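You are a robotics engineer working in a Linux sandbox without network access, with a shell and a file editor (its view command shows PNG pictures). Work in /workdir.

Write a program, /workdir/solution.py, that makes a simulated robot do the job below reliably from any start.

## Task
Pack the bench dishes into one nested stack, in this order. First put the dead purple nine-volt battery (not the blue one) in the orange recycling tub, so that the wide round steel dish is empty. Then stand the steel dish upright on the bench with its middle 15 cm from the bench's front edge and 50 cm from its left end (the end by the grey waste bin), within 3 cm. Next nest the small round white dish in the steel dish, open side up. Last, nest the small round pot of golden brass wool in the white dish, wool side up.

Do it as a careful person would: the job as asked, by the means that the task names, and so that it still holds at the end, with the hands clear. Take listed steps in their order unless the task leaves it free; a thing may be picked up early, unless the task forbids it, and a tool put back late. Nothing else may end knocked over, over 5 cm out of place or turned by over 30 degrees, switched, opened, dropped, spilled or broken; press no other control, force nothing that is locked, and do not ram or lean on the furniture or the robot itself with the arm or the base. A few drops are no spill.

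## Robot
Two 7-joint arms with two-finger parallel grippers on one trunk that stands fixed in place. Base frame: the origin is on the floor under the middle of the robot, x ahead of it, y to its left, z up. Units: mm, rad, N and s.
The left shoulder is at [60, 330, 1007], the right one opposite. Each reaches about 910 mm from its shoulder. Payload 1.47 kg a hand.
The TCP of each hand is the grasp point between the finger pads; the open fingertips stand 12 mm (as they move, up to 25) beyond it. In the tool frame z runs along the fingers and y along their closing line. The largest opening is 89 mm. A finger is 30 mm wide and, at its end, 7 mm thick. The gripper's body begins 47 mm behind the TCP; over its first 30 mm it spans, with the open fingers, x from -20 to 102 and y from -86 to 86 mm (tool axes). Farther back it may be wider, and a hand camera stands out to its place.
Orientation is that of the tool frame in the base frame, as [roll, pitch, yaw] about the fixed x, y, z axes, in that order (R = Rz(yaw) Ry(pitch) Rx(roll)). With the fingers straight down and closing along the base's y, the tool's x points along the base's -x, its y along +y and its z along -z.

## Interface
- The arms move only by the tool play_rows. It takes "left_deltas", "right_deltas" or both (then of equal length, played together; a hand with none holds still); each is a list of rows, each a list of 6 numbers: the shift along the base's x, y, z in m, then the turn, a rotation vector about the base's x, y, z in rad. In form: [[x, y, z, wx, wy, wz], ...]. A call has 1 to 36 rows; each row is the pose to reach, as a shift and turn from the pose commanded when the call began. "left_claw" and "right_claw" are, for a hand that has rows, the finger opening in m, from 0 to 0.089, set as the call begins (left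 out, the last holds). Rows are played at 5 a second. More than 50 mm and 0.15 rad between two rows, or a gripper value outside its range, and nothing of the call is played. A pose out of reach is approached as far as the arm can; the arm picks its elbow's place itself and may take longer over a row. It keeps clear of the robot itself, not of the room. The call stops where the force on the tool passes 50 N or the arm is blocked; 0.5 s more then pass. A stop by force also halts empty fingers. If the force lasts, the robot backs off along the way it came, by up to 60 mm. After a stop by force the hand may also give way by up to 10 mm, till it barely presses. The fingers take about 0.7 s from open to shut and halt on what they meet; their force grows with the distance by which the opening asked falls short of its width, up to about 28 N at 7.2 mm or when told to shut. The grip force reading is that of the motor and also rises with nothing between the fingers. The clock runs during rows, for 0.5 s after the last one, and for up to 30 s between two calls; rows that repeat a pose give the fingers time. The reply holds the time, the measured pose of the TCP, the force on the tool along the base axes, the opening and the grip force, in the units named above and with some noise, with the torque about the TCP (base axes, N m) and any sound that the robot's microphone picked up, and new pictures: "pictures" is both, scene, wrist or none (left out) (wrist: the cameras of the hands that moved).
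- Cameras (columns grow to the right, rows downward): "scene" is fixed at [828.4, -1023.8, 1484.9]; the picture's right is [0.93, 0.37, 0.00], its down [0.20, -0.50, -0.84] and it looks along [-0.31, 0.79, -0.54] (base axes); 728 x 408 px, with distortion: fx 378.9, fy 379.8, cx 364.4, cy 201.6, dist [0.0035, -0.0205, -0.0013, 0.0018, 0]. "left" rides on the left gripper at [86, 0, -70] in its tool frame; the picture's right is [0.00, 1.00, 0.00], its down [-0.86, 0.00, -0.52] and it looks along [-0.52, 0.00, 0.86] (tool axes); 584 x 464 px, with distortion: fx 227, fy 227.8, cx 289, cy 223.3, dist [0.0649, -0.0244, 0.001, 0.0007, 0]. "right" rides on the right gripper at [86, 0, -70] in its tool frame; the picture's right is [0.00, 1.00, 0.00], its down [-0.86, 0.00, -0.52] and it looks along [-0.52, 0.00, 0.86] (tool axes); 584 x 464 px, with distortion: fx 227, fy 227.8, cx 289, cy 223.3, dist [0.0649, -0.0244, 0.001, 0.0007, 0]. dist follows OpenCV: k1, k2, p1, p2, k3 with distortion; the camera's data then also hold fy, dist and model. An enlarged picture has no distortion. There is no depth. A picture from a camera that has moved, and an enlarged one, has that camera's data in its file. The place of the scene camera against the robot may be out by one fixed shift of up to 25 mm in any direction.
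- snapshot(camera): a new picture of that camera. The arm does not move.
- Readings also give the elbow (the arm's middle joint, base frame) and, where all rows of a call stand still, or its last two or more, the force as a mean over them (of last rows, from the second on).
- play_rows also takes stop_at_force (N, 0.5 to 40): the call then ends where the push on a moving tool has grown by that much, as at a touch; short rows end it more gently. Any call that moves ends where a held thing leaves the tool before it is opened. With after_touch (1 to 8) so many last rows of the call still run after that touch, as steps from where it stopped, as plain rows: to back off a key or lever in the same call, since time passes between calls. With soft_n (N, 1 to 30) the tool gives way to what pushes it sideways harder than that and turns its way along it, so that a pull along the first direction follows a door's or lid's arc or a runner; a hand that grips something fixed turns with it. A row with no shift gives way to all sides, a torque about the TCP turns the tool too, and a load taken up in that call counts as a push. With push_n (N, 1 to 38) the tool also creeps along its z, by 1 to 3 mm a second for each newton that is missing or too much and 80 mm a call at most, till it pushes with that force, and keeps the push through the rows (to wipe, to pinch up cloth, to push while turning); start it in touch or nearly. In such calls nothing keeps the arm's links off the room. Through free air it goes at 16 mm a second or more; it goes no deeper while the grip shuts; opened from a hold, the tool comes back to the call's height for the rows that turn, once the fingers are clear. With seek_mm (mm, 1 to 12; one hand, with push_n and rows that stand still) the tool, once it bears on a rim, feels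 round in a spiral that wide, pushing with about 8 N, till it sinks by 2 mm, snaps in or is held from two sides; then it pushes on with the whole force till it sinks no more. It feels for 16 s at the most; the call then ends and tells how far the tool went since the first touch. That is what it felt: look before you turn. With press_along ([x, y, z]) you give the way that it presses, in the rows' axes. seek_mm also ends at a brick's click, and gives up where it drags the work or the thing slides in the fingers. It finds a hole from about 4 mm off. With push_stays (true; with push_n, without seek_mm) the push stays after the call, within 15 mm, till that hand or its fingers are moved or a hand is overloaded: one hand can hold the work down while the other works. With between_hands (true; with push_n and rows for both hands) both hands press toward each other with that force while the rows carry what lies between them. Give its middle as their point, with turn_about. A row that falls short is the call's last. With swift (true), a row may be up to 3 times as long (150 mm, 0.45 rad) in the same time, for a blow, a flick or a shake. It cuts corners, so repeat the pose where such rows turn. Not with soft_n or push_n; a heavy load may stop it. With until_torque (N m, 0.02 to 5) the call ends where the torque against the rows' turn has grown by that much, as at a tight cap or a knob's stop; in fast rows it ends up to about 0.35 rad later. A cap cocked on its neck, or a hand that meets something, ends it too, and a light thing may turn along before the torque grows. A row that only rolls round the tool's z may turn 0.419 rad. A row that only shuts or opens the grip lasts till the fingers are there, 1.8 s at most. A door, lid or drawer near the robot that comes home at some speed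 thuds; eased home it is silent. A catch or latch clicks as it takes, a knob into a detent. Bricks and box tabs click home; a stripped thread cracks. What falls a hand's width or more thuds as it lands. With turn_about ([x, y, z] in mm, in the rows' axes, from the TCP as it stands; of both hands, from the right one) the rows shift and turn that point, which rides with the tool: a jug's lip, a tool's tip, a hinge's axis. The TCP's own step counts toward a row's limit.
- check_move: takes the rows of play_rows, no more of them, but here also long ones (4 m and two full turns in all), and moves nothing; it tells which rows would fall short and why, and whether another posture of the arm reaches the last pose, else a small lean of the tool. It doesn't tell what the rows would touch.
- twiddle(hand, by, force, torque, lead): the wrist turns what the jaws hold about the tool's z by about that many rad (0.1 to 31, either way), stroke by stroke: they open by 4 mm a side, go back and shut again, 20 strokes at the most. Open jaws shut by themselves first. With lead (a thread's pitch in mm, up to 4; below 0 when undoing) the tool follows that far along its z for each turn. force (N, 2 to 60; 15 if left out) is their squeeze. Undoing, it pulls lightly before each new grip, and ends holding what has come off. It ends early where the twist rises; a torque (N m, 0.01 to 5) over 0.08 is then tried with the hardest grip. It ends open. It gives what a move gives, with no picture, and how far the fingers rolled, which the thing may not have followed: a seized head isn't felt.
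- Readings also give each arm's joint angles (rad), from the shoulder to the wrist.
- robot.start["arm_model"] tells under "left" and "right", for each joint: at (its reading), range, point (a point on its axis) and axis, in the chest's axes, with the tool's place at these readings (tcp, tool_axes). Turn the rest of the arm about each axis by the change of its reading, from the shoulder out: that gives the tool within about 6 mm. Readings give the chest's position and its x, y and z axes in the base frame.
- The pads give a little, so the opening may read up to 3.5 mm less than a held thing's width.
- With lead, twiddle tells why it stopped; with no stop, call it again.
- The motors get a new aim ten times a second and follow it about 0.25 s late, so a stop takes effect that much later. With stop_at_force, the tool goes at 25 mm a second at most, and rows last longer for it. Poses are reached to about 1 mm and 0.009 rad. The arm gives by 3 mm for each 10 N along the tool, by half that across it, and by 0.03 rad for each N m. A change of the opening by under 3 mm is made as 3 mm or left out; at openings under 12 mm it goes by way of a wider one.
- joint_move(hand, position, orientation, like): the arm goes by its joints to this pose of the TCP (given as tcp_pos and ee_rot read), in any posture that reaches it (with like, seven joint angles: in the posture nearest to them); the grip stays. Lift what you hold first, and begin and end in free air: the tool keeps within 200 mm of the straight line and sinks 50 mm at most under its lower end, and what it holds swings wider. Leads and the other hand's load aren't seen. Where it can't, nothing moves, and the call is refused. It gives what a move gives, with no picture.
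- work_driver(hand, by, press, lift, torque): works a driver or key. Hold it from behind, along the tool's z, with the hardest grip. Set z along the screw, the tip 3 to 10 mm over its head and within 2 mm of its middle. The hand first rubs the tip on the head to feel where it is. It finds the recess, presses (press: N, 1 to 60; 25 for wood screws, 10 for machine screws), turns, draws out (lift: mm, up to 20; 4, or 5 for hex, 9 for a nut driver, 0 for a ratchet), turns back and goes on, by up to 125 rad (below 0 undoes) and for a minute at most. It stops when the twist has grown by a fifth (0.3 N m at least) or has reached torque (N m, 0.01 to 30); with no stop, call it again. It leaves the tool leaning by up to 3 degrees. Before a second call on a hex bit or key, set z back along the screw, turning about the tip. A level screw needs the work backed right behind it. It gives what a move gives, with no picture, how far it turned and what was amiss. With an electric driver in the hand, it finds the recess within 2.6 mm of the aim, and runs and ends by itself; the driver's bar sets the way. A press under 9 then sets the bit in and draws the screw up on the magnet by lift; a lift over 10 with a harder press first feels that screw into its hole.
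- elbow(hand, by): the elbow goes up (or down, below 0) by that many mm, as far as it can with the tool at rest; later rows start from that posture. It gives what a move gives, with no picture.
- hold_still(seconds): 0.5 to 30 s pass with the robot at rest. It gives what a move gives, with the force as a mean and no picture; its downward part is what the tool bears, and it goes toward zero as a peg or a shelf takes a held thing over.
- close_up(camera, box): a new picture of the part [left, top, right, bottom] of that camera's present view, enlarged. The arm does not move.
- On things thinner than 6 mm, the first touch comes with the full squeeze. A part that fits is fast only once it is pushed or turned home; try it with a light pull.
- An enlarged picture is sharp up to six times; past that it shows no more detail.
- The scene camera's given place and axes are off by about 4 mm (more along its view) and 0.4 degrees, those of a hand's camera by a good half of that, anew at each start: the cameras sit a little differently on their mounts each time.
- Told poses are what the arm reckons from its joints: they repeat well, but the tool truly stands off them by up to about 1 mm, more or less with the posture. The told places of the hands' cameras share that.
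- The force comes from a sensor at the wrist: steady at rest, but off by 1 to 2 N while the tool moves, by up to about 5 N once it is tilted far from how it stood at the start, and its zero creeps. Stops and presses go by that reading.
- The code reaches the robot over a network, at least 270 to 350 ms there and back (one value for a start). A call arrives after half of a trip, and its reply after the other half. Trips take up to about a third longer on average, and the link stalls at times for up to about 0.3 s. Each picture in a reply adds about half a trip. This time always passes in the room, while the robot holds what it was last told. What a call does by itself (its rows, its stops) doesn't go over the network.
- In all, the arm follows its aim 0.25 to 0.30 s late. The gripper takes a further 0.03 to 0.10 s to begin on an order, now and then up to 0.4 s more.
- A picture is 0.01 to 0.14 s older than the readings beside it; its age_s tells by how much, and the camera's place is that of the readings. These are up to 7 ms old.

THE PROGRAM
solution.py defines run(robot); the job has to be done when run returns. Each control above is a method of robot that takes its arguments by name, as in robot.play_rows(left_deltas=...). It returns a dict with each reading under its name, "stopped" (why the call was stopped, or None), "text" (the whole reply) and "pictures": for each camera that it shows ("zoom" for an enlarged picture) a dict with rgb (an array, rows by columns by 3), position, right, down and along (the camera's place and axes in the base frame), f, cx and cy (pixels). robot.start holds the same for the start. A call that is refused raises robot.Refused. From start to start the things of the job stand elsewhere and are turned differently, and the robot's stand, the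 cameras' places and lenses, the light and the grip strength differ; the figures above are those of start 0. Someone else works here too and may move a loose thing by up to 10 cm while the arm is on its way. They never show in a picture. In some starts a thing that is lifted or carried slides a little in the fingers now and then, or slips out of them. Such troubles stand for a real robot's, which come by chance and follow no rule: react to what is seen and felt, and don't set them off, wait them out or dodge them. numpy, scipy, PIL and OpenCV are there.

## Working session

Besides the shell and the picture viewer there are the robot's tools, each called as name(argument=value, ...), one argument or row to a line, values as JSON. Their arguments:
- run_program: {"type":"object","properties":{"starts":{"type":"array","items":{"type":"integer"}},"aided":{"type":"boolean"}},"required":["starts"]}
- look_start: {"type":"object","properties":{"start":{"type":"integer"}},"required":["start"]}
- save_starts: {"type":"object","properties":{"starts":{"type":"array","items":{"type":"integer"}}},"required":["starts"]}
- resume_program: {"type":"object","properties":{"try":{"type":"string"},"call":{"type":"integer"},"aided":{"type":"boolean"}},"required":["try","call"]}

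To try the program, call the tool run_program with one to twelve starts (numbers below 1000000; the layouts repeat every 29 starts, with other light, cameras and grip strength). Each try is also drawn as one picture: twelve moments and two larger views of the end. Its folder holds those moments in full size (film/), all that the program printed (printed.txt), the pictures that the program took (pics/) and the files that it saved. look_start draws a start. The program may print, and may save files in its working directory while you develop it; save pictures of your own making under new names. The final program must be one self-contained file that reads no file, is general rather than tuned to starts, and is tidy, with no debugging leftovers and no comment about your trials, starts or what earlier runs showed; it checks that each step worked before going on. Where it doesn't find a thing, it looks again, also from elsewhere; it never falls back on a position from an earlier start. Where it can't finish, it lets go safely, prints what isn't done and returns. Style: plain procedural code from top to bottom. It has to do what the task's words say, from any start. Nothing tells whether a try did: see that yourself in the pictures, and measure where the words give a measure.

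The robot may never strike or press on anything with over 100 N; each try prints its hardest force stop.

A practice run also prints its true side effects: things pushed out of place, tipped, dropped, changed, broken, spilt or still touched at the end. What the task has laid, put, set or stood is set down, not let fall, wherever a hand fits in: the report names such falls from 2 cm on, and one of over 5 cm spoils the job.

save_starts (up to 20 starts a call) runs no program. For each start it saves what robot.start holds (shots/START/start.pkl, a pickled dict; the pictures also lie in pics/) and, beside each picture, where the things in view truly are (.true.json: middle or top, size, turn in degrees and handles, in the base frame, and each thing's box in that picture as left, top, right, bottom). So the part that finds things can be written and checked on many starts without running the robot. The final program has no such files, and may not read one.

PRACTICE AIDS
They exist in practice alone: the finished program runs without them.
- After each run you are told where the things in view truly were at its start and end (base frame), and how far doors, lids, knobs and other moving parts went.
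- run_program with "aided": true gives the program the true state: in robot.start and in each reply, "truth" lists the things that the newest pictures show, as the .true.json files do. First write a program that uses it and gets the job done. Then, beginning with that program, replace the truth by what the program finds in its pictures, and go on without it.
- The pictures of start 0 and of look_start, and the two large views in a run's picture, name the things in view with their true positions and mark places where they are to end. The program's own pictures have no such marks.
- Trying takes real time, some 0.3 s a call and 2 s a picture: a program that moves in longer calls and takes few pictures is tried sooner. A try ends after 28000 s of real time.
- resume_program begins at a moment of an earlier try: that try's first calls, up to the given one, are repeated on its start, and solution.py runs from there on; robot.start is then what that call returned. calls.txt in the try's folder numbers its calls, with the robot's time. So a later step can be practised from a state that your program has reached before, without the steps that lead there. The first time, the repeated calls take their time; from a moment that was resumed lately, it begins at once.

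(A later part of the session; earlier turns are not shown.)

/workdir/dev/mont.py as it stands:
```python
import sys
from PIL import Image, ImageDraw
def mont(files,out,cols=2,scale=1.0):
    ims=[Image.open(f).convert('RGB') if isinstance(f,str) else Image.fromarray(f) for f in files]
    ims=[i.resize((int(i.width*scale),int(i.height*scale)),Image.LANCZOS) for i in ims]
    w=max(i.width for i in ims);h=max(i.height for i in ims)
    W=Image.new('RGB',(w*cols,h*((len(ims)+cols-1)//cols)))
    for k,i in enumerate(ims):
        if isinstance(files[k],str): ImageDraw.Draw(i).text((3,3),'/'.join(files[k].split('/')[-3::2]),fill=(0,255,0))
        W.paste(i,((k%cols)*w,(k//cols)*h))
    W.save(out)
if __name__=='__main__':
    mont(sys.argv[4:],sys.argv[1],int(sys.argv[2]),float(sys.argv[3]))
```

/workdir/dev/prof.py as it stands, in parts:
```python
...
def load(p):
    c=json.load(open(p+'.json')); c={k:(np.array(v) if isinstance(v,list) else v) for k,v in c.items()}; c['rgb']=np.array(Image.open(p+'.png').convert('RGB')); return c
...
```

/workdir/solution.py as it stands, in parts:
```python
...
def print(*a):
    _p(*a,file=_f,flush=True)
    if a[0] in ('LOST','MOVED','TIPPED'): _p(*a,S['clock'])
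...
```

```bash
cd /workdir; for s in 1 3 9 12 15 16; do echo "--- $s"; sed -e 's/ j \[[^]]*\]//; s/ T \[[^]]*\]//; s/; the commanded.* t / t /; s/Rerr [0-9.]* //; s/(.* hand): the//' runs/006_start$s/log.txt | cut -c1-190 | grep -B5 -A4 "LOST\|MOVED"; done
```

```text
--- 1
right to [ 651.  -314.1 1003.7] d 531 at [650.4, -314.0, 1003.3] F [0.1, -0.2, -0.1] w 88.8 0.0 None t 95.5
right to [ 651.  -314.1  933.7] d 505 at [650.8, -313.3, 934.2] F [0.1, -0.3, -0.8] w 88.8 0.0 None t 99.3
right grip 0 at [651.2, -314.4, 934.5] F [0.3, -0.4, 1.9] w 63.6 27.2 None t 101.3
right to [ 651.  -314.1  991.7] d 526 at [651.4, -313.7, 977.5] F [0.1, -0.1, -0.5] w 16.4 3.3 stopped in row 5  held thing left the tool t 103.0
       brass wool pot [655.0, -312.0, 913.0] 30.0 0 [900.0, 926.0]
LOST
right to [ 651.4 -313.7 1007.5] d 533 at [651.1, -313.6, 1007.2] F [0.4, 0.0, -0.6] w 0.0 22.6 None t 104.5
right to [ 621.4 -314.5 1060. ] d 468 at [621.7, -314.7, 1060.5] F [0.4, 0.3, -1.4] w 0.0 22.2 None t 105.9
right to [ 652.  -312.1 1003.7] d 532 at [651.7, -311.7, 1003.7] F [0.5, 0.0, -0.6] w 88.8 0.0 None t 108.1
right to [ 652.  -312.1  933.7] d 506 at [651.8, -311.9, 933.7] F [0.6, -0.1, -0.6] w 88.8 0.1 None t 111.9
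--- 3
right grip 0 at [560.0, -427.1, 934.0] F [-0.5, -0.1, 0.5] w 64.0 27.6 None t 103.7
right to [ 560.1 -427.4  991.7] d 453 at [559.7, -427.0, 991.5] F [-0.2, 0.5, -1.4] w 64.0 28.0 None t 106.0
       brass wool pot [563.0, -427.0, 971.0] 113.0 1 [957.0, 984.0]
right to [640.4 -23.4 991.7] d 586 at [574.4, -354.2, 990.8] F [-0.5, 0.0, 0.0] w 0.0 21.8 stopped in row 4  held thing left the tool t 108.0
       brass wool pot [570.0, -396.0, 913.0] 110.0 0 [900.0, 926.0]
LOST
right to [ 574.4 -354.2 1020.8] d 474 at [574.3, -354.5, 1020.8] F [-0.1, 0.2, 0.0] w 0.0 22.7 None t 109.5
right to [ 544.4 -352.8 1060. ] d 406 at [544.3, -352.3, 1059.3] F [-0.2, -0.3, 0.4] w 0.0 21.9 None t 111.1
right to [ 567.  -395.6 1003.7] d 461 at [567.0, -396.3, 1004.3] F [-0.2, 0.2, 0.6] w 88.8 0.1 None t 113.3
right to [ 567.  -395.6  933.7] d 430 at [566.7, -395.6, 933.2] F [-0.3, 0.0, 0.5] w 88.8 0.0 None t 117.1
--- 9
left grip 0 at [571.4, 235.6, 945.5] F [0.2, -0.1, 0.6] w 4.8 26.4 None t 48.1
left to [571.5 235.4 965.2] d 401 at [571.4, 236.0, 964.8] F [-0.1, 0.0, -2.7] w 4.8 26.4 None t 49.9
       parts dish [640.0, 210.0, 940.0] -89.0 1 [918.0, 962.0]
left to [571.5  45.4 965.2] d 461 at [571.3, 137.8, 966.3] F [-0.1, 1.1, 2.1] w 0.0 19.8 stopped in row 6  held thing left the tool t 51.7
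       parts dish [646.0, 179.0, 921.0] -76.0 0 [900.0, 942.0]
LOST
left to [571.3 137.8 996.3] d 436 at [571.5, 138.1, 996.0] F [-0.1, 0.2, -0.1] w 0.0 20.0 None t 53.1
left to [ 543.2  148.4 1060. ] d 431 at [543.3, 148.2, 1060.5] F [0.0, 0.3, -0.3] w 0.0 19.8 None t 56.8
left to [ 555.8  214.7 1011. ] d 412 at [555.7, 214.1, 1010.7] F [0.0, -0.1, 0.2] w 34.0 0.0 None t 60.7
left to [578.1 205.9 945.2] d 404 at [577.8, 206.3, 945.2] F [-0.2, 0.0, -0.1] w 34.0 0.0 None t 64.5
--
left to [ 532.5   66.9 1060. ] d 451 at [532.6, 66.8, 1060.3] F [-0.1, 0.3, 0.4] w 24.0 0.1 None t 82.0
left to [ 500.  330. 1150.] d 437 at [500.2, 330.4, 1150.1] F [0.2, -0.3, 0.1] w 24.0 0.0 None t 84.5
== white
right to [ 501.5 -197.8 1004.3] d 355 at [501.3, -197.6, 1003.2] F [0.3, -0.4, -0.3] w 33.7 0.1 None t 87.5
       oil dish [635.0, -168.0, 916.0] -136.0 0 [900.0, 932.0]
MOVED
right to [ 562.7 -200.  1004.3] d 405 at [563.3, -201.1, 1005.2] F [0.2, -0.3, 0.1] w 33.7 0.1 None t 89.0
       oil dish [665.0, -169.0, 916.0] -136.0 0 [900.0, 932.0]
MOVED
right to [ 592.4 -200.3 1004.3] d 430 at [592.1, -200.0, 1003.7] F [0.1, -0.4, 0.0] w 34.0 0.1 None t 90.5
right to [ 617.4 -189.5  939.8] d 430 at [617.6, -188.7, 940.1] F [0.0, -0.5, 0.0] w 33.7 0.1 None t 94.3
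right grip 0 at [617.5, -189.1, 940.4] F [0.1, -0.6, 0.2] w 7.1 27.7 None t 96.6
right to [ 617.4 -189.5  993.8] d 450 at [617.0, -189.6, 994.2] F [0.4, -0.2, -1.4] w 6.8 28.0 None t 98.8
--- 12
left to [ 440.6   30.3 1060. ] d 405 at [440.2, 30.2, 1060.2] F [0.1, -0.1, -0.2] w 23.9 0.0 None t 65.5
left to [ 500.  330. 1150.] d 437 at [500.5, 329.8, 1149.5] F [0.3, -0.1, -0.3] w 23.9 0.1 None t 68.3
== white
right to [ 427.8 -220.4 1004.3] d 294 at [428.1, -220.8, 1004.2] F [0.1, 0.3, -0.6] w 33.5 0.1 None t 71.4
       oil dish [564.0, -176.0, 916.0] 93.0 0 [900.0, 932.0]
MOVED
right to [ 492.2 -209.2 1004.3] d 345 at [491.9, -208.2, 1004.5] F [0.2, 0.2, 0.0] w 33.5 0.1 None t 73.0
       oil dish [567.0, -175.0, 916.0] 93.0 0 [900.0, 932.0]
right to [ 517.  -197.7  939.8] d 337 at [516.6, -198.4, 939.3] F [0.1, 0.1, -0.2] w 33.5 0.0 None t 77.0
right grip 0 at [516.9, -198.5, 940.5] F [1.3, 0.7, 2.4] w 6.8 28.2 None t 79.1
--- 15
right to [ 618.2 -523.  1003.7] d 531 at [617.5, -522.4, 1003.7] F [-0.5, -0.1, 0.3] w 88.4 0.1 None t 97.7
right to [ 618.2 -523.   933.7] d 504 at [618.9, -523.1, 933.8] F [-0.2, -0.2, 0.6] w 88.4 0.2 None t 101.6
right grip 0 at [619.0, -523.1, 934.2] F [-0.1, -0.1, 0.3] w 63.6 24.0 None t 103.7
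right to [ 618.2 -523.   991.7] d 526 at [617.6, -523.7, 991.1] F [-0.2, 0.0, -0.2] w 0.0 19.6 stopped in row 7  held thing left the tool t 106.0
       brass wool pot [613.0, -536.0, 913.0] 25.0 0 [900.0, 926.0]
LOST
right to [ 617.6 -523.7 1021.1] d 539 at [617.2, -523.7, 1021.3] F [-0.5, -0.1, 0.2] w 0.0 19.7 None t 107.5
right to [ 589.3 -513.9 1060. ] d 467 at [589.5, -514.0, 1059.5] F [-0.2, -0.1, 0.3] w 0.0 18.7 None t 108.9
right to [ 610.2 -535.  1003.7] d 528 at [610.5, -534.9, 1004.2] F [-0.4, -0.4, 0.4] w 88.7 0.0 None t 111.0
right to [ 610.2 -535.   933.7] d 501 at [610.0, -534.4, 932.7] F [-0.1, -0.3, 0.3] w 88.7 0.0 None t 114.9
--- 16
right to [ 499.8  -64.6 1060. ] d 429 at [500.2, -65.3, 1060.6] F [-0.2, 0.5, 0.3] w 14.3 0.1 None t 93.4
== pot
right to [ 584.2 -534.9 1003.7] d 506 at [584.0, -534.9, 1002.7] F [-0.5, 0.3, 0.6] w 88.7 0.0 None t 97.1
right to [ 584.2 -534.9  933.7] d 478 at [584.4, -535.0, 940.1] F [-0.1, 0.7, 1.2] w 88.7 0.1 stopped in row 3  force on the tool changed by as much as was asked t 100.9
       brass wool pot [566.0, -602.0, 913.0] 153.0 0 [900.0, 926.0]
MOVED
right to [ 584.4 -535.   970.1] d 490 at [584.3, -535.4, 970.1] F [-0.2, 0.3, 0.3] w 88.7 0.2 None t 102.3
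right to [ 556.5 -524.1 1060. ] d 444 at [556.3, -523.2, 1059.7] F [-0.4, 0.0, 0.2] w 88.7 0.0 None t 103.9
right to [ 563.4 -600.6 1003.7] d 514 at [563.2, -602.0, 1003.5] F [-0.2, 0.4, 0.3] w 88.7 0.1 None t 105.7
right to [ 563.4 -600.6  933.7] d 486 at [563.5, -600.2, 934.0] F [-0.3, 0.1, 0.3] w 88.7 0.0 None t 109.5
```

```bash
cd /workdir; cat > dev/data.py <<'E'
import pickle,glob,json,numpy as np,cv2,sys
sys.path.insert(0,'/workdir/dev')
from mont import mont
NAMES={'parts dish':'steel','oil dish':'white','brass wool pot':'pot','battery recycling tub':'tub'}
def truth(ts,blue=None):
    T={}
    for t in ts:
        if t['name'] in NAMES: T[NAMES[t['name']]]=t
        elif t['name']=='bare bench front': T['front']=t
    for t in ts:
        if t['name']=='nine volt battery':
            c=t['centre']
            if c[2]==924 and c[0] in (710,760,810) and c[1] in (-15,35,85): T['blue']=t
            else: T['battery']=t
    return T
def recs(pat):
    for f in sorted(glob.glob(pat)):
        r=pickle.load(open(f,'rb')); r['T']=truth(r['truth']); r['file']=f; yield r
def starts(ids):
    for i in ids:
        r=pickle.load(open(f'/workdir/shots/{i}/start.pkl','rb')); ts=[]
        for c in ('scene','left','right'): ts+=json.load(open(f'/workdir/shots/{i}/pics/000_{c}.true.json'))['things']
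        r['T']=truth(ts); r['file']=f'start{i}'; yield r
def proj(c,P):
    q=(np.asarray(P,float)-c['position'])@np.array([c['right'],c['down'],c['along']]).T
    x,y=q[...,0]/q[...,2],q[...,1]/q[...,2]; k=c.get('dist',np.zeros(5)); r=x*x+y*y; g=1+k[0]*r+k[1]*r*r
    return np.stack([(x*g+2*k[2]*x*y+k[3]*(r+2*x*x))*c['f']+c['cx'],(y*g+k[2]*(r+2*y*y)+2*k[3]*x*y)*c.get('fy',c['f'])+c['cy']],-1)
E
cat > dev/col.py <<'E'
from data import *
ims=[]
for r in starts(range(40)):
    T=r['T']
    for h in ('left','right'):
        c=r['pictures'][h]; im=c['rgb'].astype(float)
        s=np.array(T['steel']['centre'])
        P=np.array([[s[0]+dx,s[1]+dy,900] for dx in range(-130,-90,5) for dy in range(-500,300,10)])
        u=proj(c,P).round().astype(int); ok=(u[:,0]>0)&(u[:,0]<584)&(u[:,1]>0)&(u[:,1]<260)
        w=np.median(im[u[ok,1],u[ok,0]],0)
        body=np.median(im[430:460,200:400].reshape(-1,3),0)
        if h=='left': ims.append(c['rgb'][120:340])
        if int(r['file'][5:])<20: print(r['file'],h,w,np.round([np.log(w[0]/w[1]),np.log(w[2]/w[1])],2),body)
mont(ims[:24],'/tmp/a.png',4,0.8)
E
cd dev; python3 col.py
```

```text
start0 left [232. 214. 152.] [ 0.08 -0.34] [214. 205. 194.]
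start0 right [254. 217. 153.] [ 0.16 -0.35] [226. 213. 212.]
start1 left [254. 200. 121.] [ 0.24 -0.5 ] [255. 237. 203.]
start1 right [239. 196. 128.] [ 0.2  -0.43] [241. 229. 211.]
start2 left [216. 172. 106.] [ 0.23 -0.48] [206. 191. 174.]
start2 right [208. 167. 101.] [ 0.22 -0.5 ] [197. 183. 165.]
start3 left [191.5 149.   92. ] [ 0.25 -0.48] [159. 142. 123.]
start3 right [217.5 175.  109. ] [ 0.22 -0.47] [186. 174. 157.]
start4 left [254. 211. 139.] [ 0.19 -0.42] [252. 234. 221.]
start4 right [255. 248. 173.] [ 0.03 -0.36] [209. 199. 183.]
start5 left [237.  191.5 118. ] [ 0.21 -0.48] [198. 193. 181.]
start5 right [236. 197. 126.] [ 0.18 -0.45] [189. 188. 180.]
start6 left [242. 203. 125.] [ 0.18 -0.48] [242. 234. 211.]
start6 right [221. 183. 119.] [ 0.19 -0.43] [186. 168. 149.]
start7 left [255.  227.  154.5] [ 0.12 -0.38] [231. 208. 181.]
start7 right [254. 220. 145.] [ 0.14 -0.42] [212. 188. 165.]
start8 left [200. 164. 102.] [ 0.2  -0.47] [196. 187. 173.]
start8 right [203. 165. 101.] [ 0.21 -0.49] [192. 181. 165.]
start9 left [255. 202. 127.] [ 0.23 -0.46] [239. 204. 177.]
start9 right [218. 169. 107.] [ 0.25 -0.46] [192. 170. 156.]
start10 left [249. 199. 125.] [ 0.22 -0.46] [218. 194. 170.]
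start10 right [246. 196. 122.] [ 0.23 -0.47] [185. 166. 148.]
start11 left [250. 211. 140.] [ 0.17 -0.41] [249. 246. 236.]
start11 right [236. 196. 130.] [ 0.19 -0.41] [224. 214. 198.]
start12 left [254. 215. 132.] [ 0.17 -0.49] [198. 195. 181.]
start12 right [221. 184. 118.] [ 0.18 -0.44] [105. 100.  85.]
start13 left [190. 154. 101.] [ 0.21 -0.42] [157. 148. 140.]
start13 right [208. 169. 109.] [ 0.21 -0.44] [182. 173. 166.]
start14 left [255. 216. 139.] [ 0.17 -0.44] [233. 211. 190.]
start14 right [245. 198. 126.] [ 0.21 -0.45] [214. 197. 179.]
start15 left [235.  182.5 107. ] [ 0.25 -0.53] [217. 202. 181.]
start15 right [213. 169. 102.] [ 0.23 -0.5 ] [185. 173. 158.]
start16 left [202.  196.  135.5] [ 0.03 -0.37] [199. 222. 223.]
start16 right [229. 190. 118.] [ 0.19 -0.48] [198. 177. 152.]
start17 left [240. 186. 115.] [ 0.25 -0.48] [201. 180. 162.]
start17 right [254. 219. 135.] [ 0.15 -0.48] [254. 250. 229.]
start18 left [244. 203. 133.] [ 0.18 -0.42] [224. 215. 201.]
start18 right [243. 202. 131.] [ 0.18 -0.43] [219. 209. 193.]
start19 left [215.  167.5 104. ] [ 0.25 -0.48] [183. 165. 149.]
start19 right [202. 165. 106.] [ 0.2  -0.44] [155. 145. 135.]
```

View /tmp/a.png

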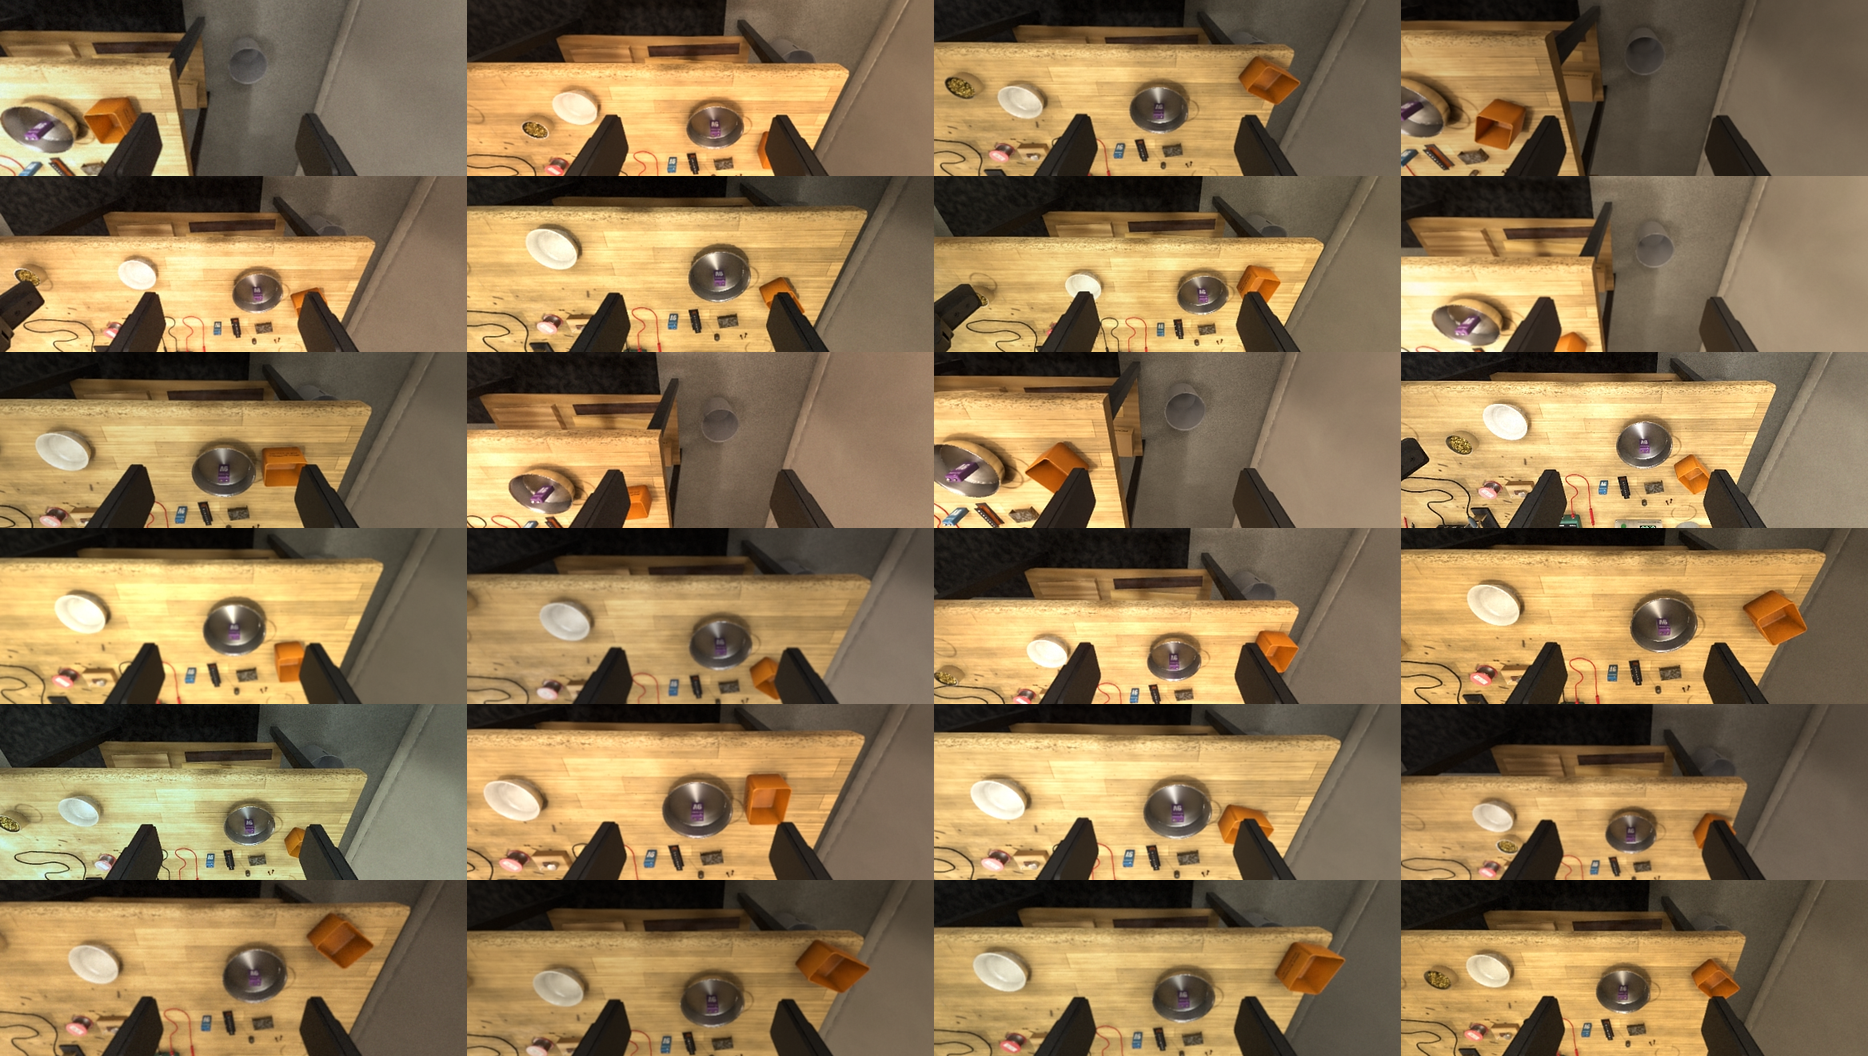

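```bash
cd /workdir/dev; cat > feat.py <<'E'
from data import *
def feats(rgb):
    im=cv2.GaussianBlur(rgb.astype(np.float32),(0,0),0.8); lg=np.log(im+10)
    f=np.dstack([lg.mean(2),lg[...,0]-lg[...,1],lg[...,2]-lg[...,1]])
    w=(f[...,2]<-0.2)&(f[...,2]>-0.7)&(f[...,1]<0.38)&(f[...,1]>-.05)&(im.max(2)<250)&(im[...,1]>70); w[385:]=False
    ref=np.median(f[w],0)
    return f-ref,ref
if __name__=='__main__':
    out=[]
    for run,n,h in (('005_start2',2,'left'),('005_start4',4,'left'),('005_start5',8,'left'),('005_start7',26,'right'),('005_start8',42,'right'),('005_start4',39,'right')):
        r=pickle.load(open(f'../runs/{run}/rec_{n:03d}.pkl','rb')); c=r['pictures'].get(h) or list(r['pictures'].values())[-1]
        f,ref=feats(c['rgb']); print(ref)
        out+=[c['rgb']]+[cv2.applyColorMap(np.clip(f[...,k]*s+128,0,255).astype(np.uint8),cv2.COLORMAP_JET)[...,::-1].copy() for k,s in ((1,200),(2,128))]
    mont(out,'/tmp/a.png',6,0.56)
E
python3 feat.py
```

```text
[ 5.1264896   0.21023035 -0.4517269 ]
[ 5.1616488   0.26677084 -0.4680555 ]
[ 5.117941    0.22048903 -0.4703064 ]
[ 4.955082    0.23649883 -0.4665923 ]
[ 5.0349145   0.20398188 -0.45475864]
[ 5.2264      0.18878508 -0.42528248]
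```

View /tmp/a.png

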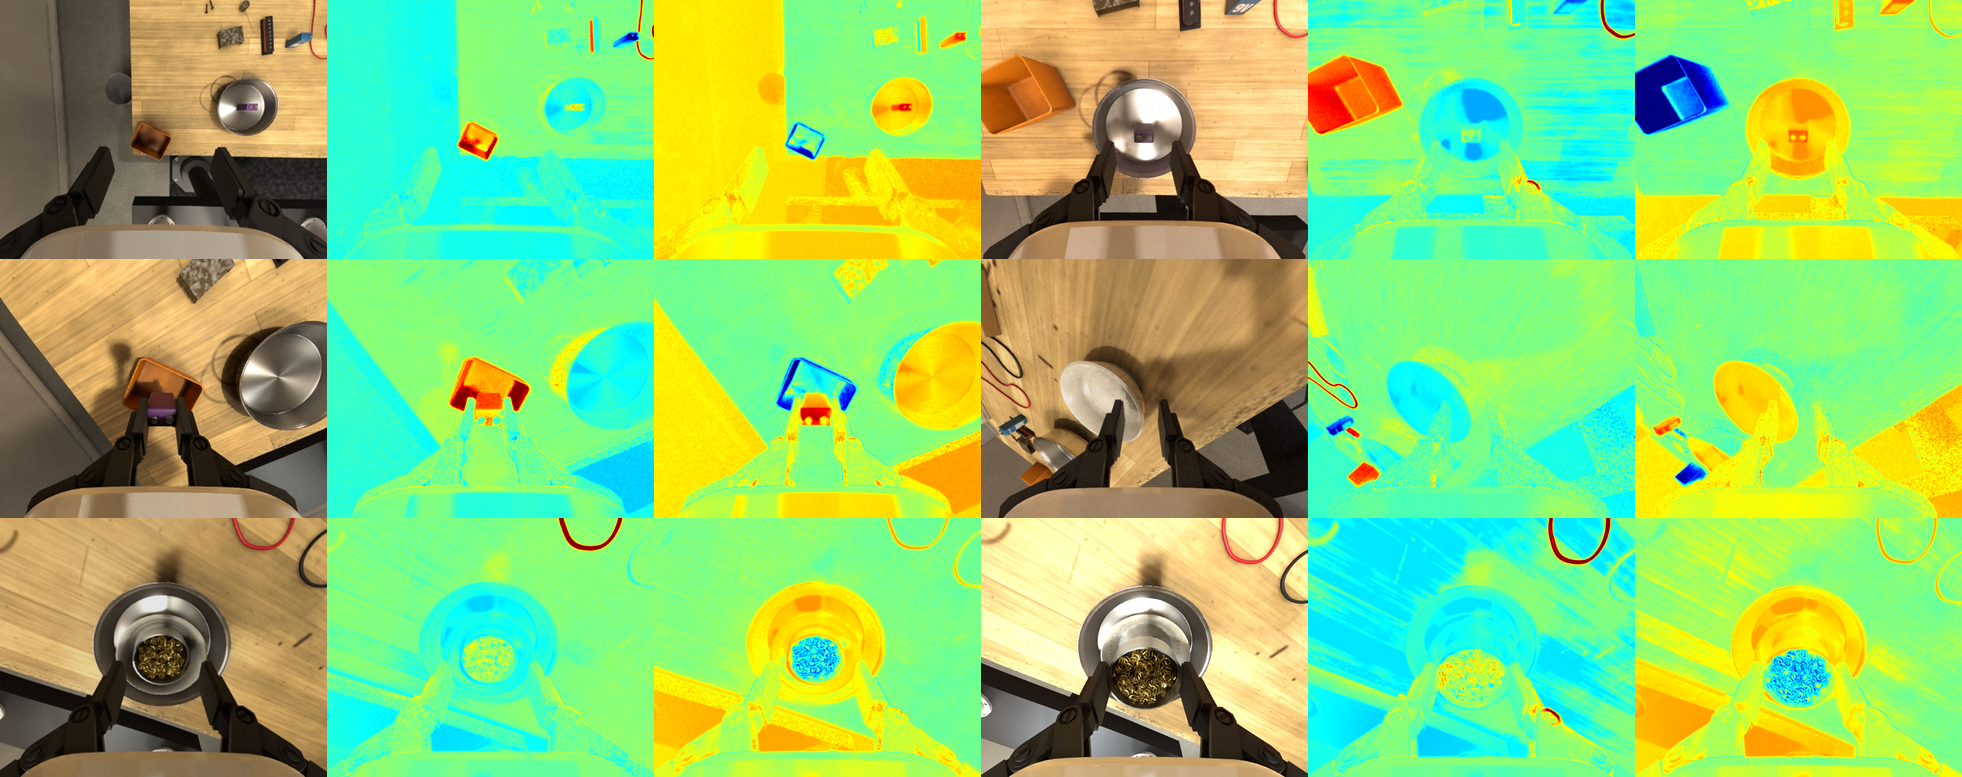

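```bash
cd /workdir/dev; cat > p0_head.py <<'E'
"""Pack the bench dishes into one nested stack.

The left hand puts the purple battery in the orange tub and stands the steel dish on its
measured spot; the right hand nests the white dish in it and the brass-wool pot in that.
Everything is found with the hand cameras. Lengths are in mm and angles in rad, in the base frame.
"""
import cv2
import numpy as np
from scipy.ndimage import map_coordinates
from scipy.optimize import least_squares, minimize
from scipy.spatial.transform import Rotation

BENCH_Z = 900.0
FROM_FRONT, FROM_LEFT = 150.0, 500.0
WORK_AREA = (330.0, 900.0, -800.0, 620.0)

BATTERY, TUB, STEEL, WHITE, POT = "purple battery", "orange tub", "steel dish", "white dish", "brass wool pot"
BATTERY_SIZE = (26.0, 17.5, 45.0)
TUB_SIZE, TUB_FLOOR = (90.0, 70.0, 60.0), 4.0
# Round things: the rim's radius and height, the height of the floor inside, the heights at which
# the thing can stand, and the mix of (brightness, red, blue) that falls off outward at the rim.
ROUND = {
    STEEL: dict(radius=74.5, height=41.0, floor=14.0, stands=(0.0,), edge=(0.0, 0.0, 1.0)),
    WHITE: dict(radius=50.0, height=32.0, floor=7.0, stands=(0.0, 14.0, 30.0), edge=(0.3, 0.0, 1.0)),
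    POT: dict(radius=31.0, height=26.0, floor=0.0, stands=(0.0, 21.0, 42.0), edge=(-0.4, 0.0, 0.0)),
}

SHOULDER = {"left": np.array([60.0, 330.0, 1007.0]), "right": np.array([60.0, -330.0, 1007.0])}
UP = np.array([0.0, 0.0, 1.0])

readings = {}
camera_fix = {"left": np.zeros(6), "right": np.zeros(6)}


def unit(angle):
    return np.array([np.cos(angle), np.sin(angle)])


def wrap(angle):
    return (angle + np.pi) % (2 * np.pi) - np.pi


def apart(a, b):
    """Distance between two points as seen from above."""
    return float(np.hypot(a[0] - b[0], a[1] - b[1]))


def tip_length(opening):
    """How far the fingertips stand beyond the TCP at this opening."""
    return 55.0 * np.sqrt(1 - ((opening / 2 - 9.0) / 55.0) ** 2) - 30.0


def finger_blocks(opening):
    """Corners of the blocks that make up both fingers and their links, in the tool frame."""
    half, tip = opening / 2, tip_length(opening)
    outlines = [
        [(half, tip), (half + 7, tip), (half + 12, tip - 30), (half, tip - 30)],
        [(half, tip - 30), (half + 12, tip - 30), (half + 20, tip - 45), (half, tip - 45)],
        [(half, tip - 45), (half + 20, tip - 45), (60 + 0.6 * half, -52), (half, -52)],
    ]
    return [np.array([(x, side * y, z) for y, z in outline for x in (-15.0, 15.0)])
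            for side in (-1, 1) for outline in outlines]


E
cat > p1_vision.py <<'E'
# ---------------------------------------------------------------- pictures

def make_view(reply, hand):
    """A hand camera's picture as (brightness, red, blue) against the bench's wood, with the hand masked."""
    picture = reply["pictures"][hand]
    rgb = cv2.GaussianBlur(np.asarray(picture["rgb"], np.float32), (0, 0), 0.8)
    log = np.log(rgb + 10)
    colour = np.dstack([log.mean(axis=2), log[..., 0] - log[..., 1], log[..., 2] - log[..., 1]])
    view = dict(hand=hand, position=np.array(picture["position"], float),
                axes=np.array([picture["right"], picture["down"], picture["along"]], float),
                matrix=np.array([[picture["f"], 0, picture["cx"]], [0, picture.get("fy", picture["f"]), picture["cy"]],
                                 [0, 0, 1.0]]),
                dist=np.array(picture.get("dist", np.zeros(5)), float))
    tcp, turn = np.array(reply[hand + "_tcp_pos"]), Rotation.from_euler("xyz", reply[hand + "_ee_rot"])
    free = np.ones(rgb.shape[:2], np.uint8)
    for block in finger_blocks(reply[hand + "_width"]):
        cv2.fillConvexPoly(free, cv2.convexHull(project(view, tcp + turn.apply(block))[0].astype(np.int32)), 0)
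    free[int(picture["cy"] + 0.68 * picture["f"]):] = 0
    view["free"] = cv2.erode(free, np.ones((11, 11), np.uint8), borderValue=0).astype(np.float32)
    wood = ((view["free"] > 0) & (np.abs(colour[..., 1] - 0.19) < 0.22) & (np.abs(colour[..., 2] + 0.48) < 0.22)
            & (rgb.max(axis=2) < 250) & (rgb[..., 1] > 70))
    view["colour"] = colour - (np.median(colour[wood], axis=0) if wood.sum() > 500 else np.float32([5.2, 0.21, -0.46]))
    return view


def camera_pose(view, fix=None):
    fix = camera_fix[view["hand"]] if fix is None else fix
    return view["position"] + fix[:3] @ view["axes"], Rotation.from_rotvec(fix[3:]).as_matrix() @ view["axes"]


def project(view, points):
    """Pixels of points, and whether they lie within the lens's field."""
    position, axes = camera_pose(view)
    local = (points - position) @ axes.T
    depth = np.maximum(local[..., 2], 1e-3)
    x, y = local[..., 0] / depth, local[..., 1] / depth
    r2 = x * x + y * y
    in_field, r2 = r2 < 2.8, np.minimum(r2, 2.8)
    x, y = np.clip(x, -3, 3), np.clip(y, -3, 3)
    k1, k2, p1, p2, k3 = view["dist"]
    gain = 1 + r2 * (k1 + r2 * (k2 + r2 * k3))
    u = x * gain + 2 * p1 * x * y + p2 * (r2 + 2 * x * x)
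    v = y * gain + 2 * p2 * x * y + p1 * (r2 + 2 * y * y)
    matrix = view["matrix"]
    return np.stack([u * matrix[0, 0] + matrix[0, 2], v * matrix[1, 1] + matrix[1, 2]], axis=-1), in_field


def on_plane(view, pixels, origin, normal=UP, fix=None):
    """Where the pixels' rays meet a plane."""
    position, axes = camera_pose(view, fix)
    flat = cv2.undistortPoints(np.asarray(pixels, float).reshape(-1, 1, 2), view["matrix"], view["dist"])[:, 0]
    rays = np.c_[flat, np.ones(len(flat))] @ axes
    return position + rays * (((origin - position) @ normal) / (rays @ normal))[:, None]


def sample(view, points):
    """Colours at a 2-D array of points, and which of them the picture shows."""
    pixels, in_field = project(view, points)
    pixels = pixels.astype(np.float32)
    colour = cv2.remap(view["colour"], pixels, None, cv2.INTER_LINEAR, borderMode=cv2.BORDER_REPLICATE)
    return colour, in_field & (cv2.remap(view["free"], pixels, None, cv2.INTER_LINEAR) > 0.99)


def grid(area, z, step):
    """A level grid of points; x grows with the row and y with the column."""
    x, y = np.meshgrid(np.arange(area[0], area[1], step), np.arange(area[2], area[3], step), indexing="ij")
    return np.dstack([x, y, np.full(x.shape, z)])


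def around(point, reach):
    return (point[0] - reach, point[0] + reach, point[1] - reach, point[1] + reach)


def is_wood(colour):
    return (colour[..., 0] > -0.9) & (colour[..., 1] < 0.15) & (np.abs(colour[..., 2]) < 0.17)


def shrink(mask, size):
    return cv2.erode(mask.astype(np.uint8), np.ones((size, size), np.uint8), borderValue=0) > 0


# ---------------------------------------------------------------- the camera's mount and the bench

def match_grain(first, second):
    """Pixels of the same marks on the bench's wood in two views."""
    points = grid(around(first["position"], 260), BENCH_Z, 1.0)
    grain, usable = [], []
    for view in (first, second):
        colour, shown = sample(view, points)
        grain.append(cv2.GaussianBlur(colour[..., 0], (0, 0), 1.0) - cv2.GaussianBlur(colour[..., 0], (0, 0), 4.0))
        usable.append(shrink(shown, 45) & shrink(is_wood(cv2.blur(colour, (3, 3))), 25))
    marks = cv2.goodFeaturesToTrack(grain[0], 250, 0.002, 10, mask=(usable[0] & usable[1]).astype(np.uint8), blockSize=9)
    pairs = []
    for col, row in (np.zeros((0, 2), int) if marks is None else marks[:, 0].astype(int)):
        if min(row, col) < 30 or max(row, col) > len(points) - 31:
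            continue
        score = cv2.matchTemplate(grain[1][row - 28:row + 29, col - 28:col + 29],
                                  grain[0][row - 12:row + 13, col - 12:col + 13], cv2.TM_CCOEFF_NORMED)
        i, j = np.unravel_index(score.argmax(), score.shape)
        if score[i, j] > 0.6 and 0 < min(i, j) and max(i, j) < 32:
            a, b = score[i - 1:i + 2, j], score[i, j - 1:j + 2]
            shift = [i - 16 + (a[0] - a[2]) / (2 * (a[0] - 2 * a[1] + a[2]) - 1e-9),
                     j - 16 + (b[0] - b[2]) / (2 * (b[0] - 2 * b[1] + b[2]) - 1e-9), 0]
            pairs.append((points[row, col], points[row, col] + shift))
    pairs = np.array(pairs).reshape(-1, 2, 3)
    return project(first, pairs[:, 0])[0], project(second, pairs[:, 1])[0]


def calibrate(views):
    """Correct the camera's place on its hand so that the bench's grain agrees between the views."""
    matches = [(a, b, *match_grain(a, b)) for i, a in enumerate(views) for b in views[i + 1:]]
    matches = [match for match in matches if len(match[2]) >= 5]
    if len(matches) < 2:
        return False
    scale = np.array([2.5, 2.5, 2.5, 0.004, 0.004, 0.004])

    def gaps(guess):
        return np.concatenate([(on_plane(a, pa, BENCH_Z * UP, fix=guess * scale)
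                                - on_plane(b, pb, BENCH_Z * UP, fix=guess * scale))[:, :2] for a, b, pa, pb in matches])

    guess = np.zeros(6)
    for loss, width in (("soft_l1", 1.0), ("cauchy", 0.7)):
        guess = least_squares(lambda g: np.r_[gaps(g).ravel(), 0.6 * g], guess, loss=loss, f_scale=width).x
    agree = np.linalg.norm(gaps(guess), axis=1) < 1.5
    if agree.sum() < 20 or agree.mean() < 0.4:
        return False
    camera_fix[views[0]["hand"]] = guess * scale
    return True


def find_stack_spot(views):
    """The steel dish's spot, measured from the bench's front edge and left end, or None."""
    points = grid((250.0, 850.0, -300.0, 750.0), BENCH_Z, 1.5)
    front, end = [], []
    for view in views:
        colour, shown = sample(view, points)
        wood = (shown & is_wood(colour)).astype(np.uint8)
        _, labels, stats, _ = cv2.connectedComponentsWithStats(cv2.morphologyEx(wood, cv2.MORPH_OPEN, np.ones((3, 3))))
        if len(stats) < 2:
            continue
        top = labels == 1 + stats[1:, cv2.CC_STAT_AREA].argmax()
        beyond = shown & ~top & (colour[..., 1] < 0.15)
        for col in np.flatnonzero(top.any(axis=0)):
            row = top[:, col].argmax()
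            if row >= 8 and beyond[row - 8:row, col].all():
                front.append(points[row, col, :2])
        for row in np.flatnonzero(top.any(axis=1)):
            col = top.shape[1] - 1 - top[row, ::-1].argmax()
            if col + 9 <= top.shape[1] and beyond[row, col + 1:col + 9].all():
                end.append(points[row, col, :2])
    if len(front) < 60 or len(end) < 40:
        return None

    def best_line(edge, normal):
        """The offset along the normal at which most edge points line up, and how many do."""
        offsets = np.sort(np.array(edge) @ normal)
        counts = np.searchsorted(offsets, offsets + 4.0) - np.arange(len(offsets))
        first = counts.argmax()
        return offsets[first:first + counts[first]].mean(), counts[first]

    turns = np.radians(np.arange(-15, 15.01, 0.1))
    support = [best_line(front, unit(t))[1] + best_line(end, unit(t + np.pi / 2))[1] for t in turns]
    turn = turns[np.array(support) >= 0.98 * max(support)].mean()
    inward, leftward = unit(turn), unit(turn + np.pi / 2)
    (front_at, front_count), (end_at, end_count) = best_line(front, inward), best_line(end, leftward)
    if front_count < max(60, 0.4 * len(front)) or end_count < max(40, 0.4 * len(end)):
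        return None
    return (front_at + FROM_FRONT) * inward + (end_at - FROM_LEFT) * leftward


# ---------------------------------------------------------------- round things

def tilted(tilt):
    """The turn that tips the vertical by this level vector (direction times angle)."""
    return Rotation.from_rotvec([-tilt[1], tilt[0], 0.0])


def rim_points(centre, tilt, radii, count=72):
    angles = np.arange(count) * 2 * np.pi / count
    spokes = tilted(tilt).apply(np.c_[np.cos(angles), np.sin(angles), np.zeros(count)])
    return centre + spokes[:, None] * np.asarray(radii)[None, :, None]


def fit_rim(views, name, centre, tilt=(0.0, 0.0), z_slack=0.3, tilt_slack=0.003):
    """Fit a thing's rim to the edges near a guess; the slacks say how freely height and tilt may change."""
    radius = ROUND[name]["radius"]
    start = np.r_[centre, tilt]
    pose, weight = start.copy(), np.array([0.02, 0.02, 1 / z_slack, 1 / tilt_slack, 1 / tilt_slack])
    for window in (7.0, 4.0, 2.5):
        radii = radius + np.arange(-window - 1.5, window + 1.6, 0.5)
        edges, shown_count = [], 0
        for view in views:
            points = rim_points(pose[:3], pose[3:], radii)
            colour, shown = sample(view, points)
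            level = colour @ np.float32(ROUND[name]["edge"])
            fall = level[:, :-6] - level[:, 6:]
            best = (fall * (1 - 0.3 * ((radii[3:-3] - radius) / window) ** 2)).argmax(axis=1)
            spokes = np.flatnonzero(shown.all(axis=1))
            shown_count += len(spokes)
            spokes = spokes[fall[spokes, best[spokes]] > 0.06]
            if len(spokes):
                edges.append((view, project(view, points[spokes, best[spokes] + 3])[0]))
        if sum(len(pixels) for _, pixels in edges) < 15:
            return None

        def misses(p):
            normal = tilted(p[3:]).apply(UP)
            return np.concatenate([np.linalg.norm(on_plane(view, pixels, p[:3], normal) - p[:3], axis=1) - radius
                                   for view, pixels in edges])

        def residuals(p):
            miss = misses(p)
            return np.r_[miss / (1 + (miss / (0.3 * window)) ** 2) ** 0.35, (p - start) * weight]

        pose = least_squares(residuals, pose, x_scale=[1, 1, 1, 0.02, 0.02], max_nfev=20).x
    hits = np.sum(np.abs(misses(pose)) < 1.2)
    return dict(centre=pose[:3], tilt=pose[3:], score=hits / max(shown_count, 30 * len(views)))


def inside_stats(view, name, rim):
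    radius = ROUND[name]["radius"]
    part = (0.15, 0.75) if name == POT else (0.72, 0.93)
    colour, shown = sample(view, rim_points(rim["centre"], rim["tilt"], radius * np.linspace(*part, 10)))
    if shown.sum() < 100:
        return None
    rough = np.abs(np.diff(colour[..., 0], axis=1))[shown[:, 1:] & shown[:, :-1]].mean()
    return np.percentile(colour[shown][:, 0], [20, 50, 80]), np.median(colour[shown][:, 1]), np.median(colour[shown][:, 2]), rough


def rim_candidates(view, name, z, area, count=2):
    """Where circles of the thing's size stand out in a view from above at this height."""
    step, radius = 2.0, ROUND[name]["radius"]
    points = grid(area, z, step)
    colour, shown = sample(view, points)
    level = cv2.GaussianBlur(colour @ np.float32(ROUND[name]["edge"]), (0, 0), 1.0)
    shown = shrink(shown, 5).astype(np.float32)
    along_x, along_y = np.gradient(level)
    size = np.maximum(np.hypot(along_x, along_y), 0.04)
    half = int(radius / step) + 4
    x, y = np.mgrid[-half:half + 1, -half:half + 1] * step
    distance = np.maximum(np.hypot(x, y), 1.0)
    ring = np.exp(-0.5 * ((distance - radius) / 1.5) ** 2)
    ring /= ring.sum()

    def ring_sum(image, kernel):
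        return cv2.filter2D(image.astype(np.float32), -1, kernel.astype(np.float32), borderType=cv2.BORDER_CONSTANT)

    score = -(ring_sum(shown * along_x / size, ring * x / distance) + ring_sum(shown * along_y / size, ring * y / distance))
    score /= np.maximum(ring_sum(shown, ring), 0.6)
    found = []
    while len(found) < count and score.max() > 0.25:
        row, col = np.unravel_index(score.argmax(), score.shape)
        found.append((float(score[row, col]), points[row, col]))
        cv2.circle(score, (int(col), int(row)), int(0.5 * radius / step), 0, -1)
    return found


E
cat p0_head.py p1_vision.py > vis.py; cat > t_cal.py <<'E'
from data import *
import vis as V, time
np.set_printoptions(precision=2,suppress=True,linewidth=200)
for s in (0,2,4,5,7,8):
    R=list(recs(f'../runs/005_start{s}/rec_*.pkl'))
    for h in ('left','right'):
        V.camera_fix[h]=np.zeros(6)
        rs=[r for r in R[1:] if h in r['pictures'] and r[h+'_tcp_pos'][2]>1045]
        vs=[V.make_view(r,h) for r in rs]
        def errs():
            out=[]
            for r in R[1:]:
                if h not in r['pictures']: continue
                v=V.make_view(r,h)
                for n,k in ((V.STEEL,'steel'),(V.WHITE,'white')):
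                    if k in r['T'] and r['T'][k]['tilt']==0 and V.apart(r['T'][k]['centre'],v['position'])<150:
                        c=np.r_[r['T'][k]['centre'][:2],r['T'][k]['foot_top_z'][0]+V.ROUND[n]['height']]
                        f=V.fit_rim([v],n,c)
                        if f and f['score']>.5: out.append(V.apart(f['centre'],c))
            return np.array([np.mean(out),np.max(out),len(out)])
        e0=errs(); t=time.time(); ok=V.calibrate(vs[:5]); t=time.time()-t
        print(s,h,len(vs),ok,V.camera_fix[h]*[1,1,1,57.3,57.3,57.3],'err before',e0,'after',errs(),round(t,2))
    v=V.make_view(R[1],'left'); print('  spot',V.find_stack_spot([v])-(np.array(R[0]['T']['steel']['centre'][:2])+[0,-190]))
out=[]
for n in (1,3,5,8,16,26,37,40,42):
    r=R[n]; h='left' if 'left' in r['pictures'] else 'right'; v=V.make_view(r,h); im=r['pictures'][h]['rgb'].copy(); im[v['free']==0,1]=160; out.append(im)
mont(out,'/tmp/a.png',3,0.7)
E
python3 t_cal.py
```

```text
0 left 6 True [ 2.05  0.77 -4.38 -0.07 -0.15  0.17] err before [ 1.93  4.46 21.  ] after [ 1.22  1.76 21.  ] 0.57
0 right 3 True [-1.33 -1.15 -2.8  -0.11  0.03 -0.31] err before [ 3.91  7.74 27.  ] after [ 3.08  5.15 27.  ] 0.15
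  spot [3.84 1.95]
2 left 4 True [-8.09  0.01 -2.52  0.23 -0.06  0.93] err before [ 1.28  2.13 11.  ] after [ 8.96 11.6   9.  ] 0.32
2 right 3 True [-2.06  0.03 -4.84  0.12 -0.01  0.18] err before [ 5.65 10.67 21.  ] after [ 1.49  2.86 27.  ] 0.14
  spot [ 8.  10.3]
4 left 4 True [-1.11  0.11 -4.73 -0.23 -0.05  0.1 ] err before [ 3.05  3.81 10.  ] after [ 0.67  1.04 10.  ] 0.25
4 right 3 True [-1.14 -1.01  3.27 -0.02  0.1   0.24] err before [ 1.87  3.34 21.  ] after [ 1.21  2.58 22.  ] 0.12
  spot [3.78 2.88]
5 left 4 True [ 0.71  3.76  1.93  0.11 -0.12 -0.2 ] err before [ 0.93  2.73 11.  ] after [ 5.21  5.6  11.  ] 0.26
5 right 3 True [-2.24  0.02  1.42  0.12 -0.02  0.31] err before [ 2.75  3.83 24.  ] after [ 2.85  4.47 24.  ] 0.12
  spot [ 1.47 -0.11]
7 left 4 True [ 2.24 -2.84  0.28  0.13 -0.21  0.  ] err before [ 2.95  5.44 10.  ] after [ 1.44  1.94 11.  ] 0.23
7 right 3 True [ 3.08  0.04 -1.76 -0.06  0.27 -0.18] err before [ 2.7   3.99 22.  ] after [ 2.33  3.98 24.  ] 0.12
  spot [3.31 0.9 ]
8 left 4 True [ 6.23  2.64  2.94  0.11 -0.14 -0.08] err before [ 5.6   9.68 15.  ] after [ 3.14  4.14 16.  ] 0.24
8 right 3 True [0.06 0.49 3.62 0.25 0.12 0.19] err before [ 1.49  3.02 27.  ] after [ 2.18  3.41 27.  ] 0.14
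  spot [ 2.61 -1.91]
```

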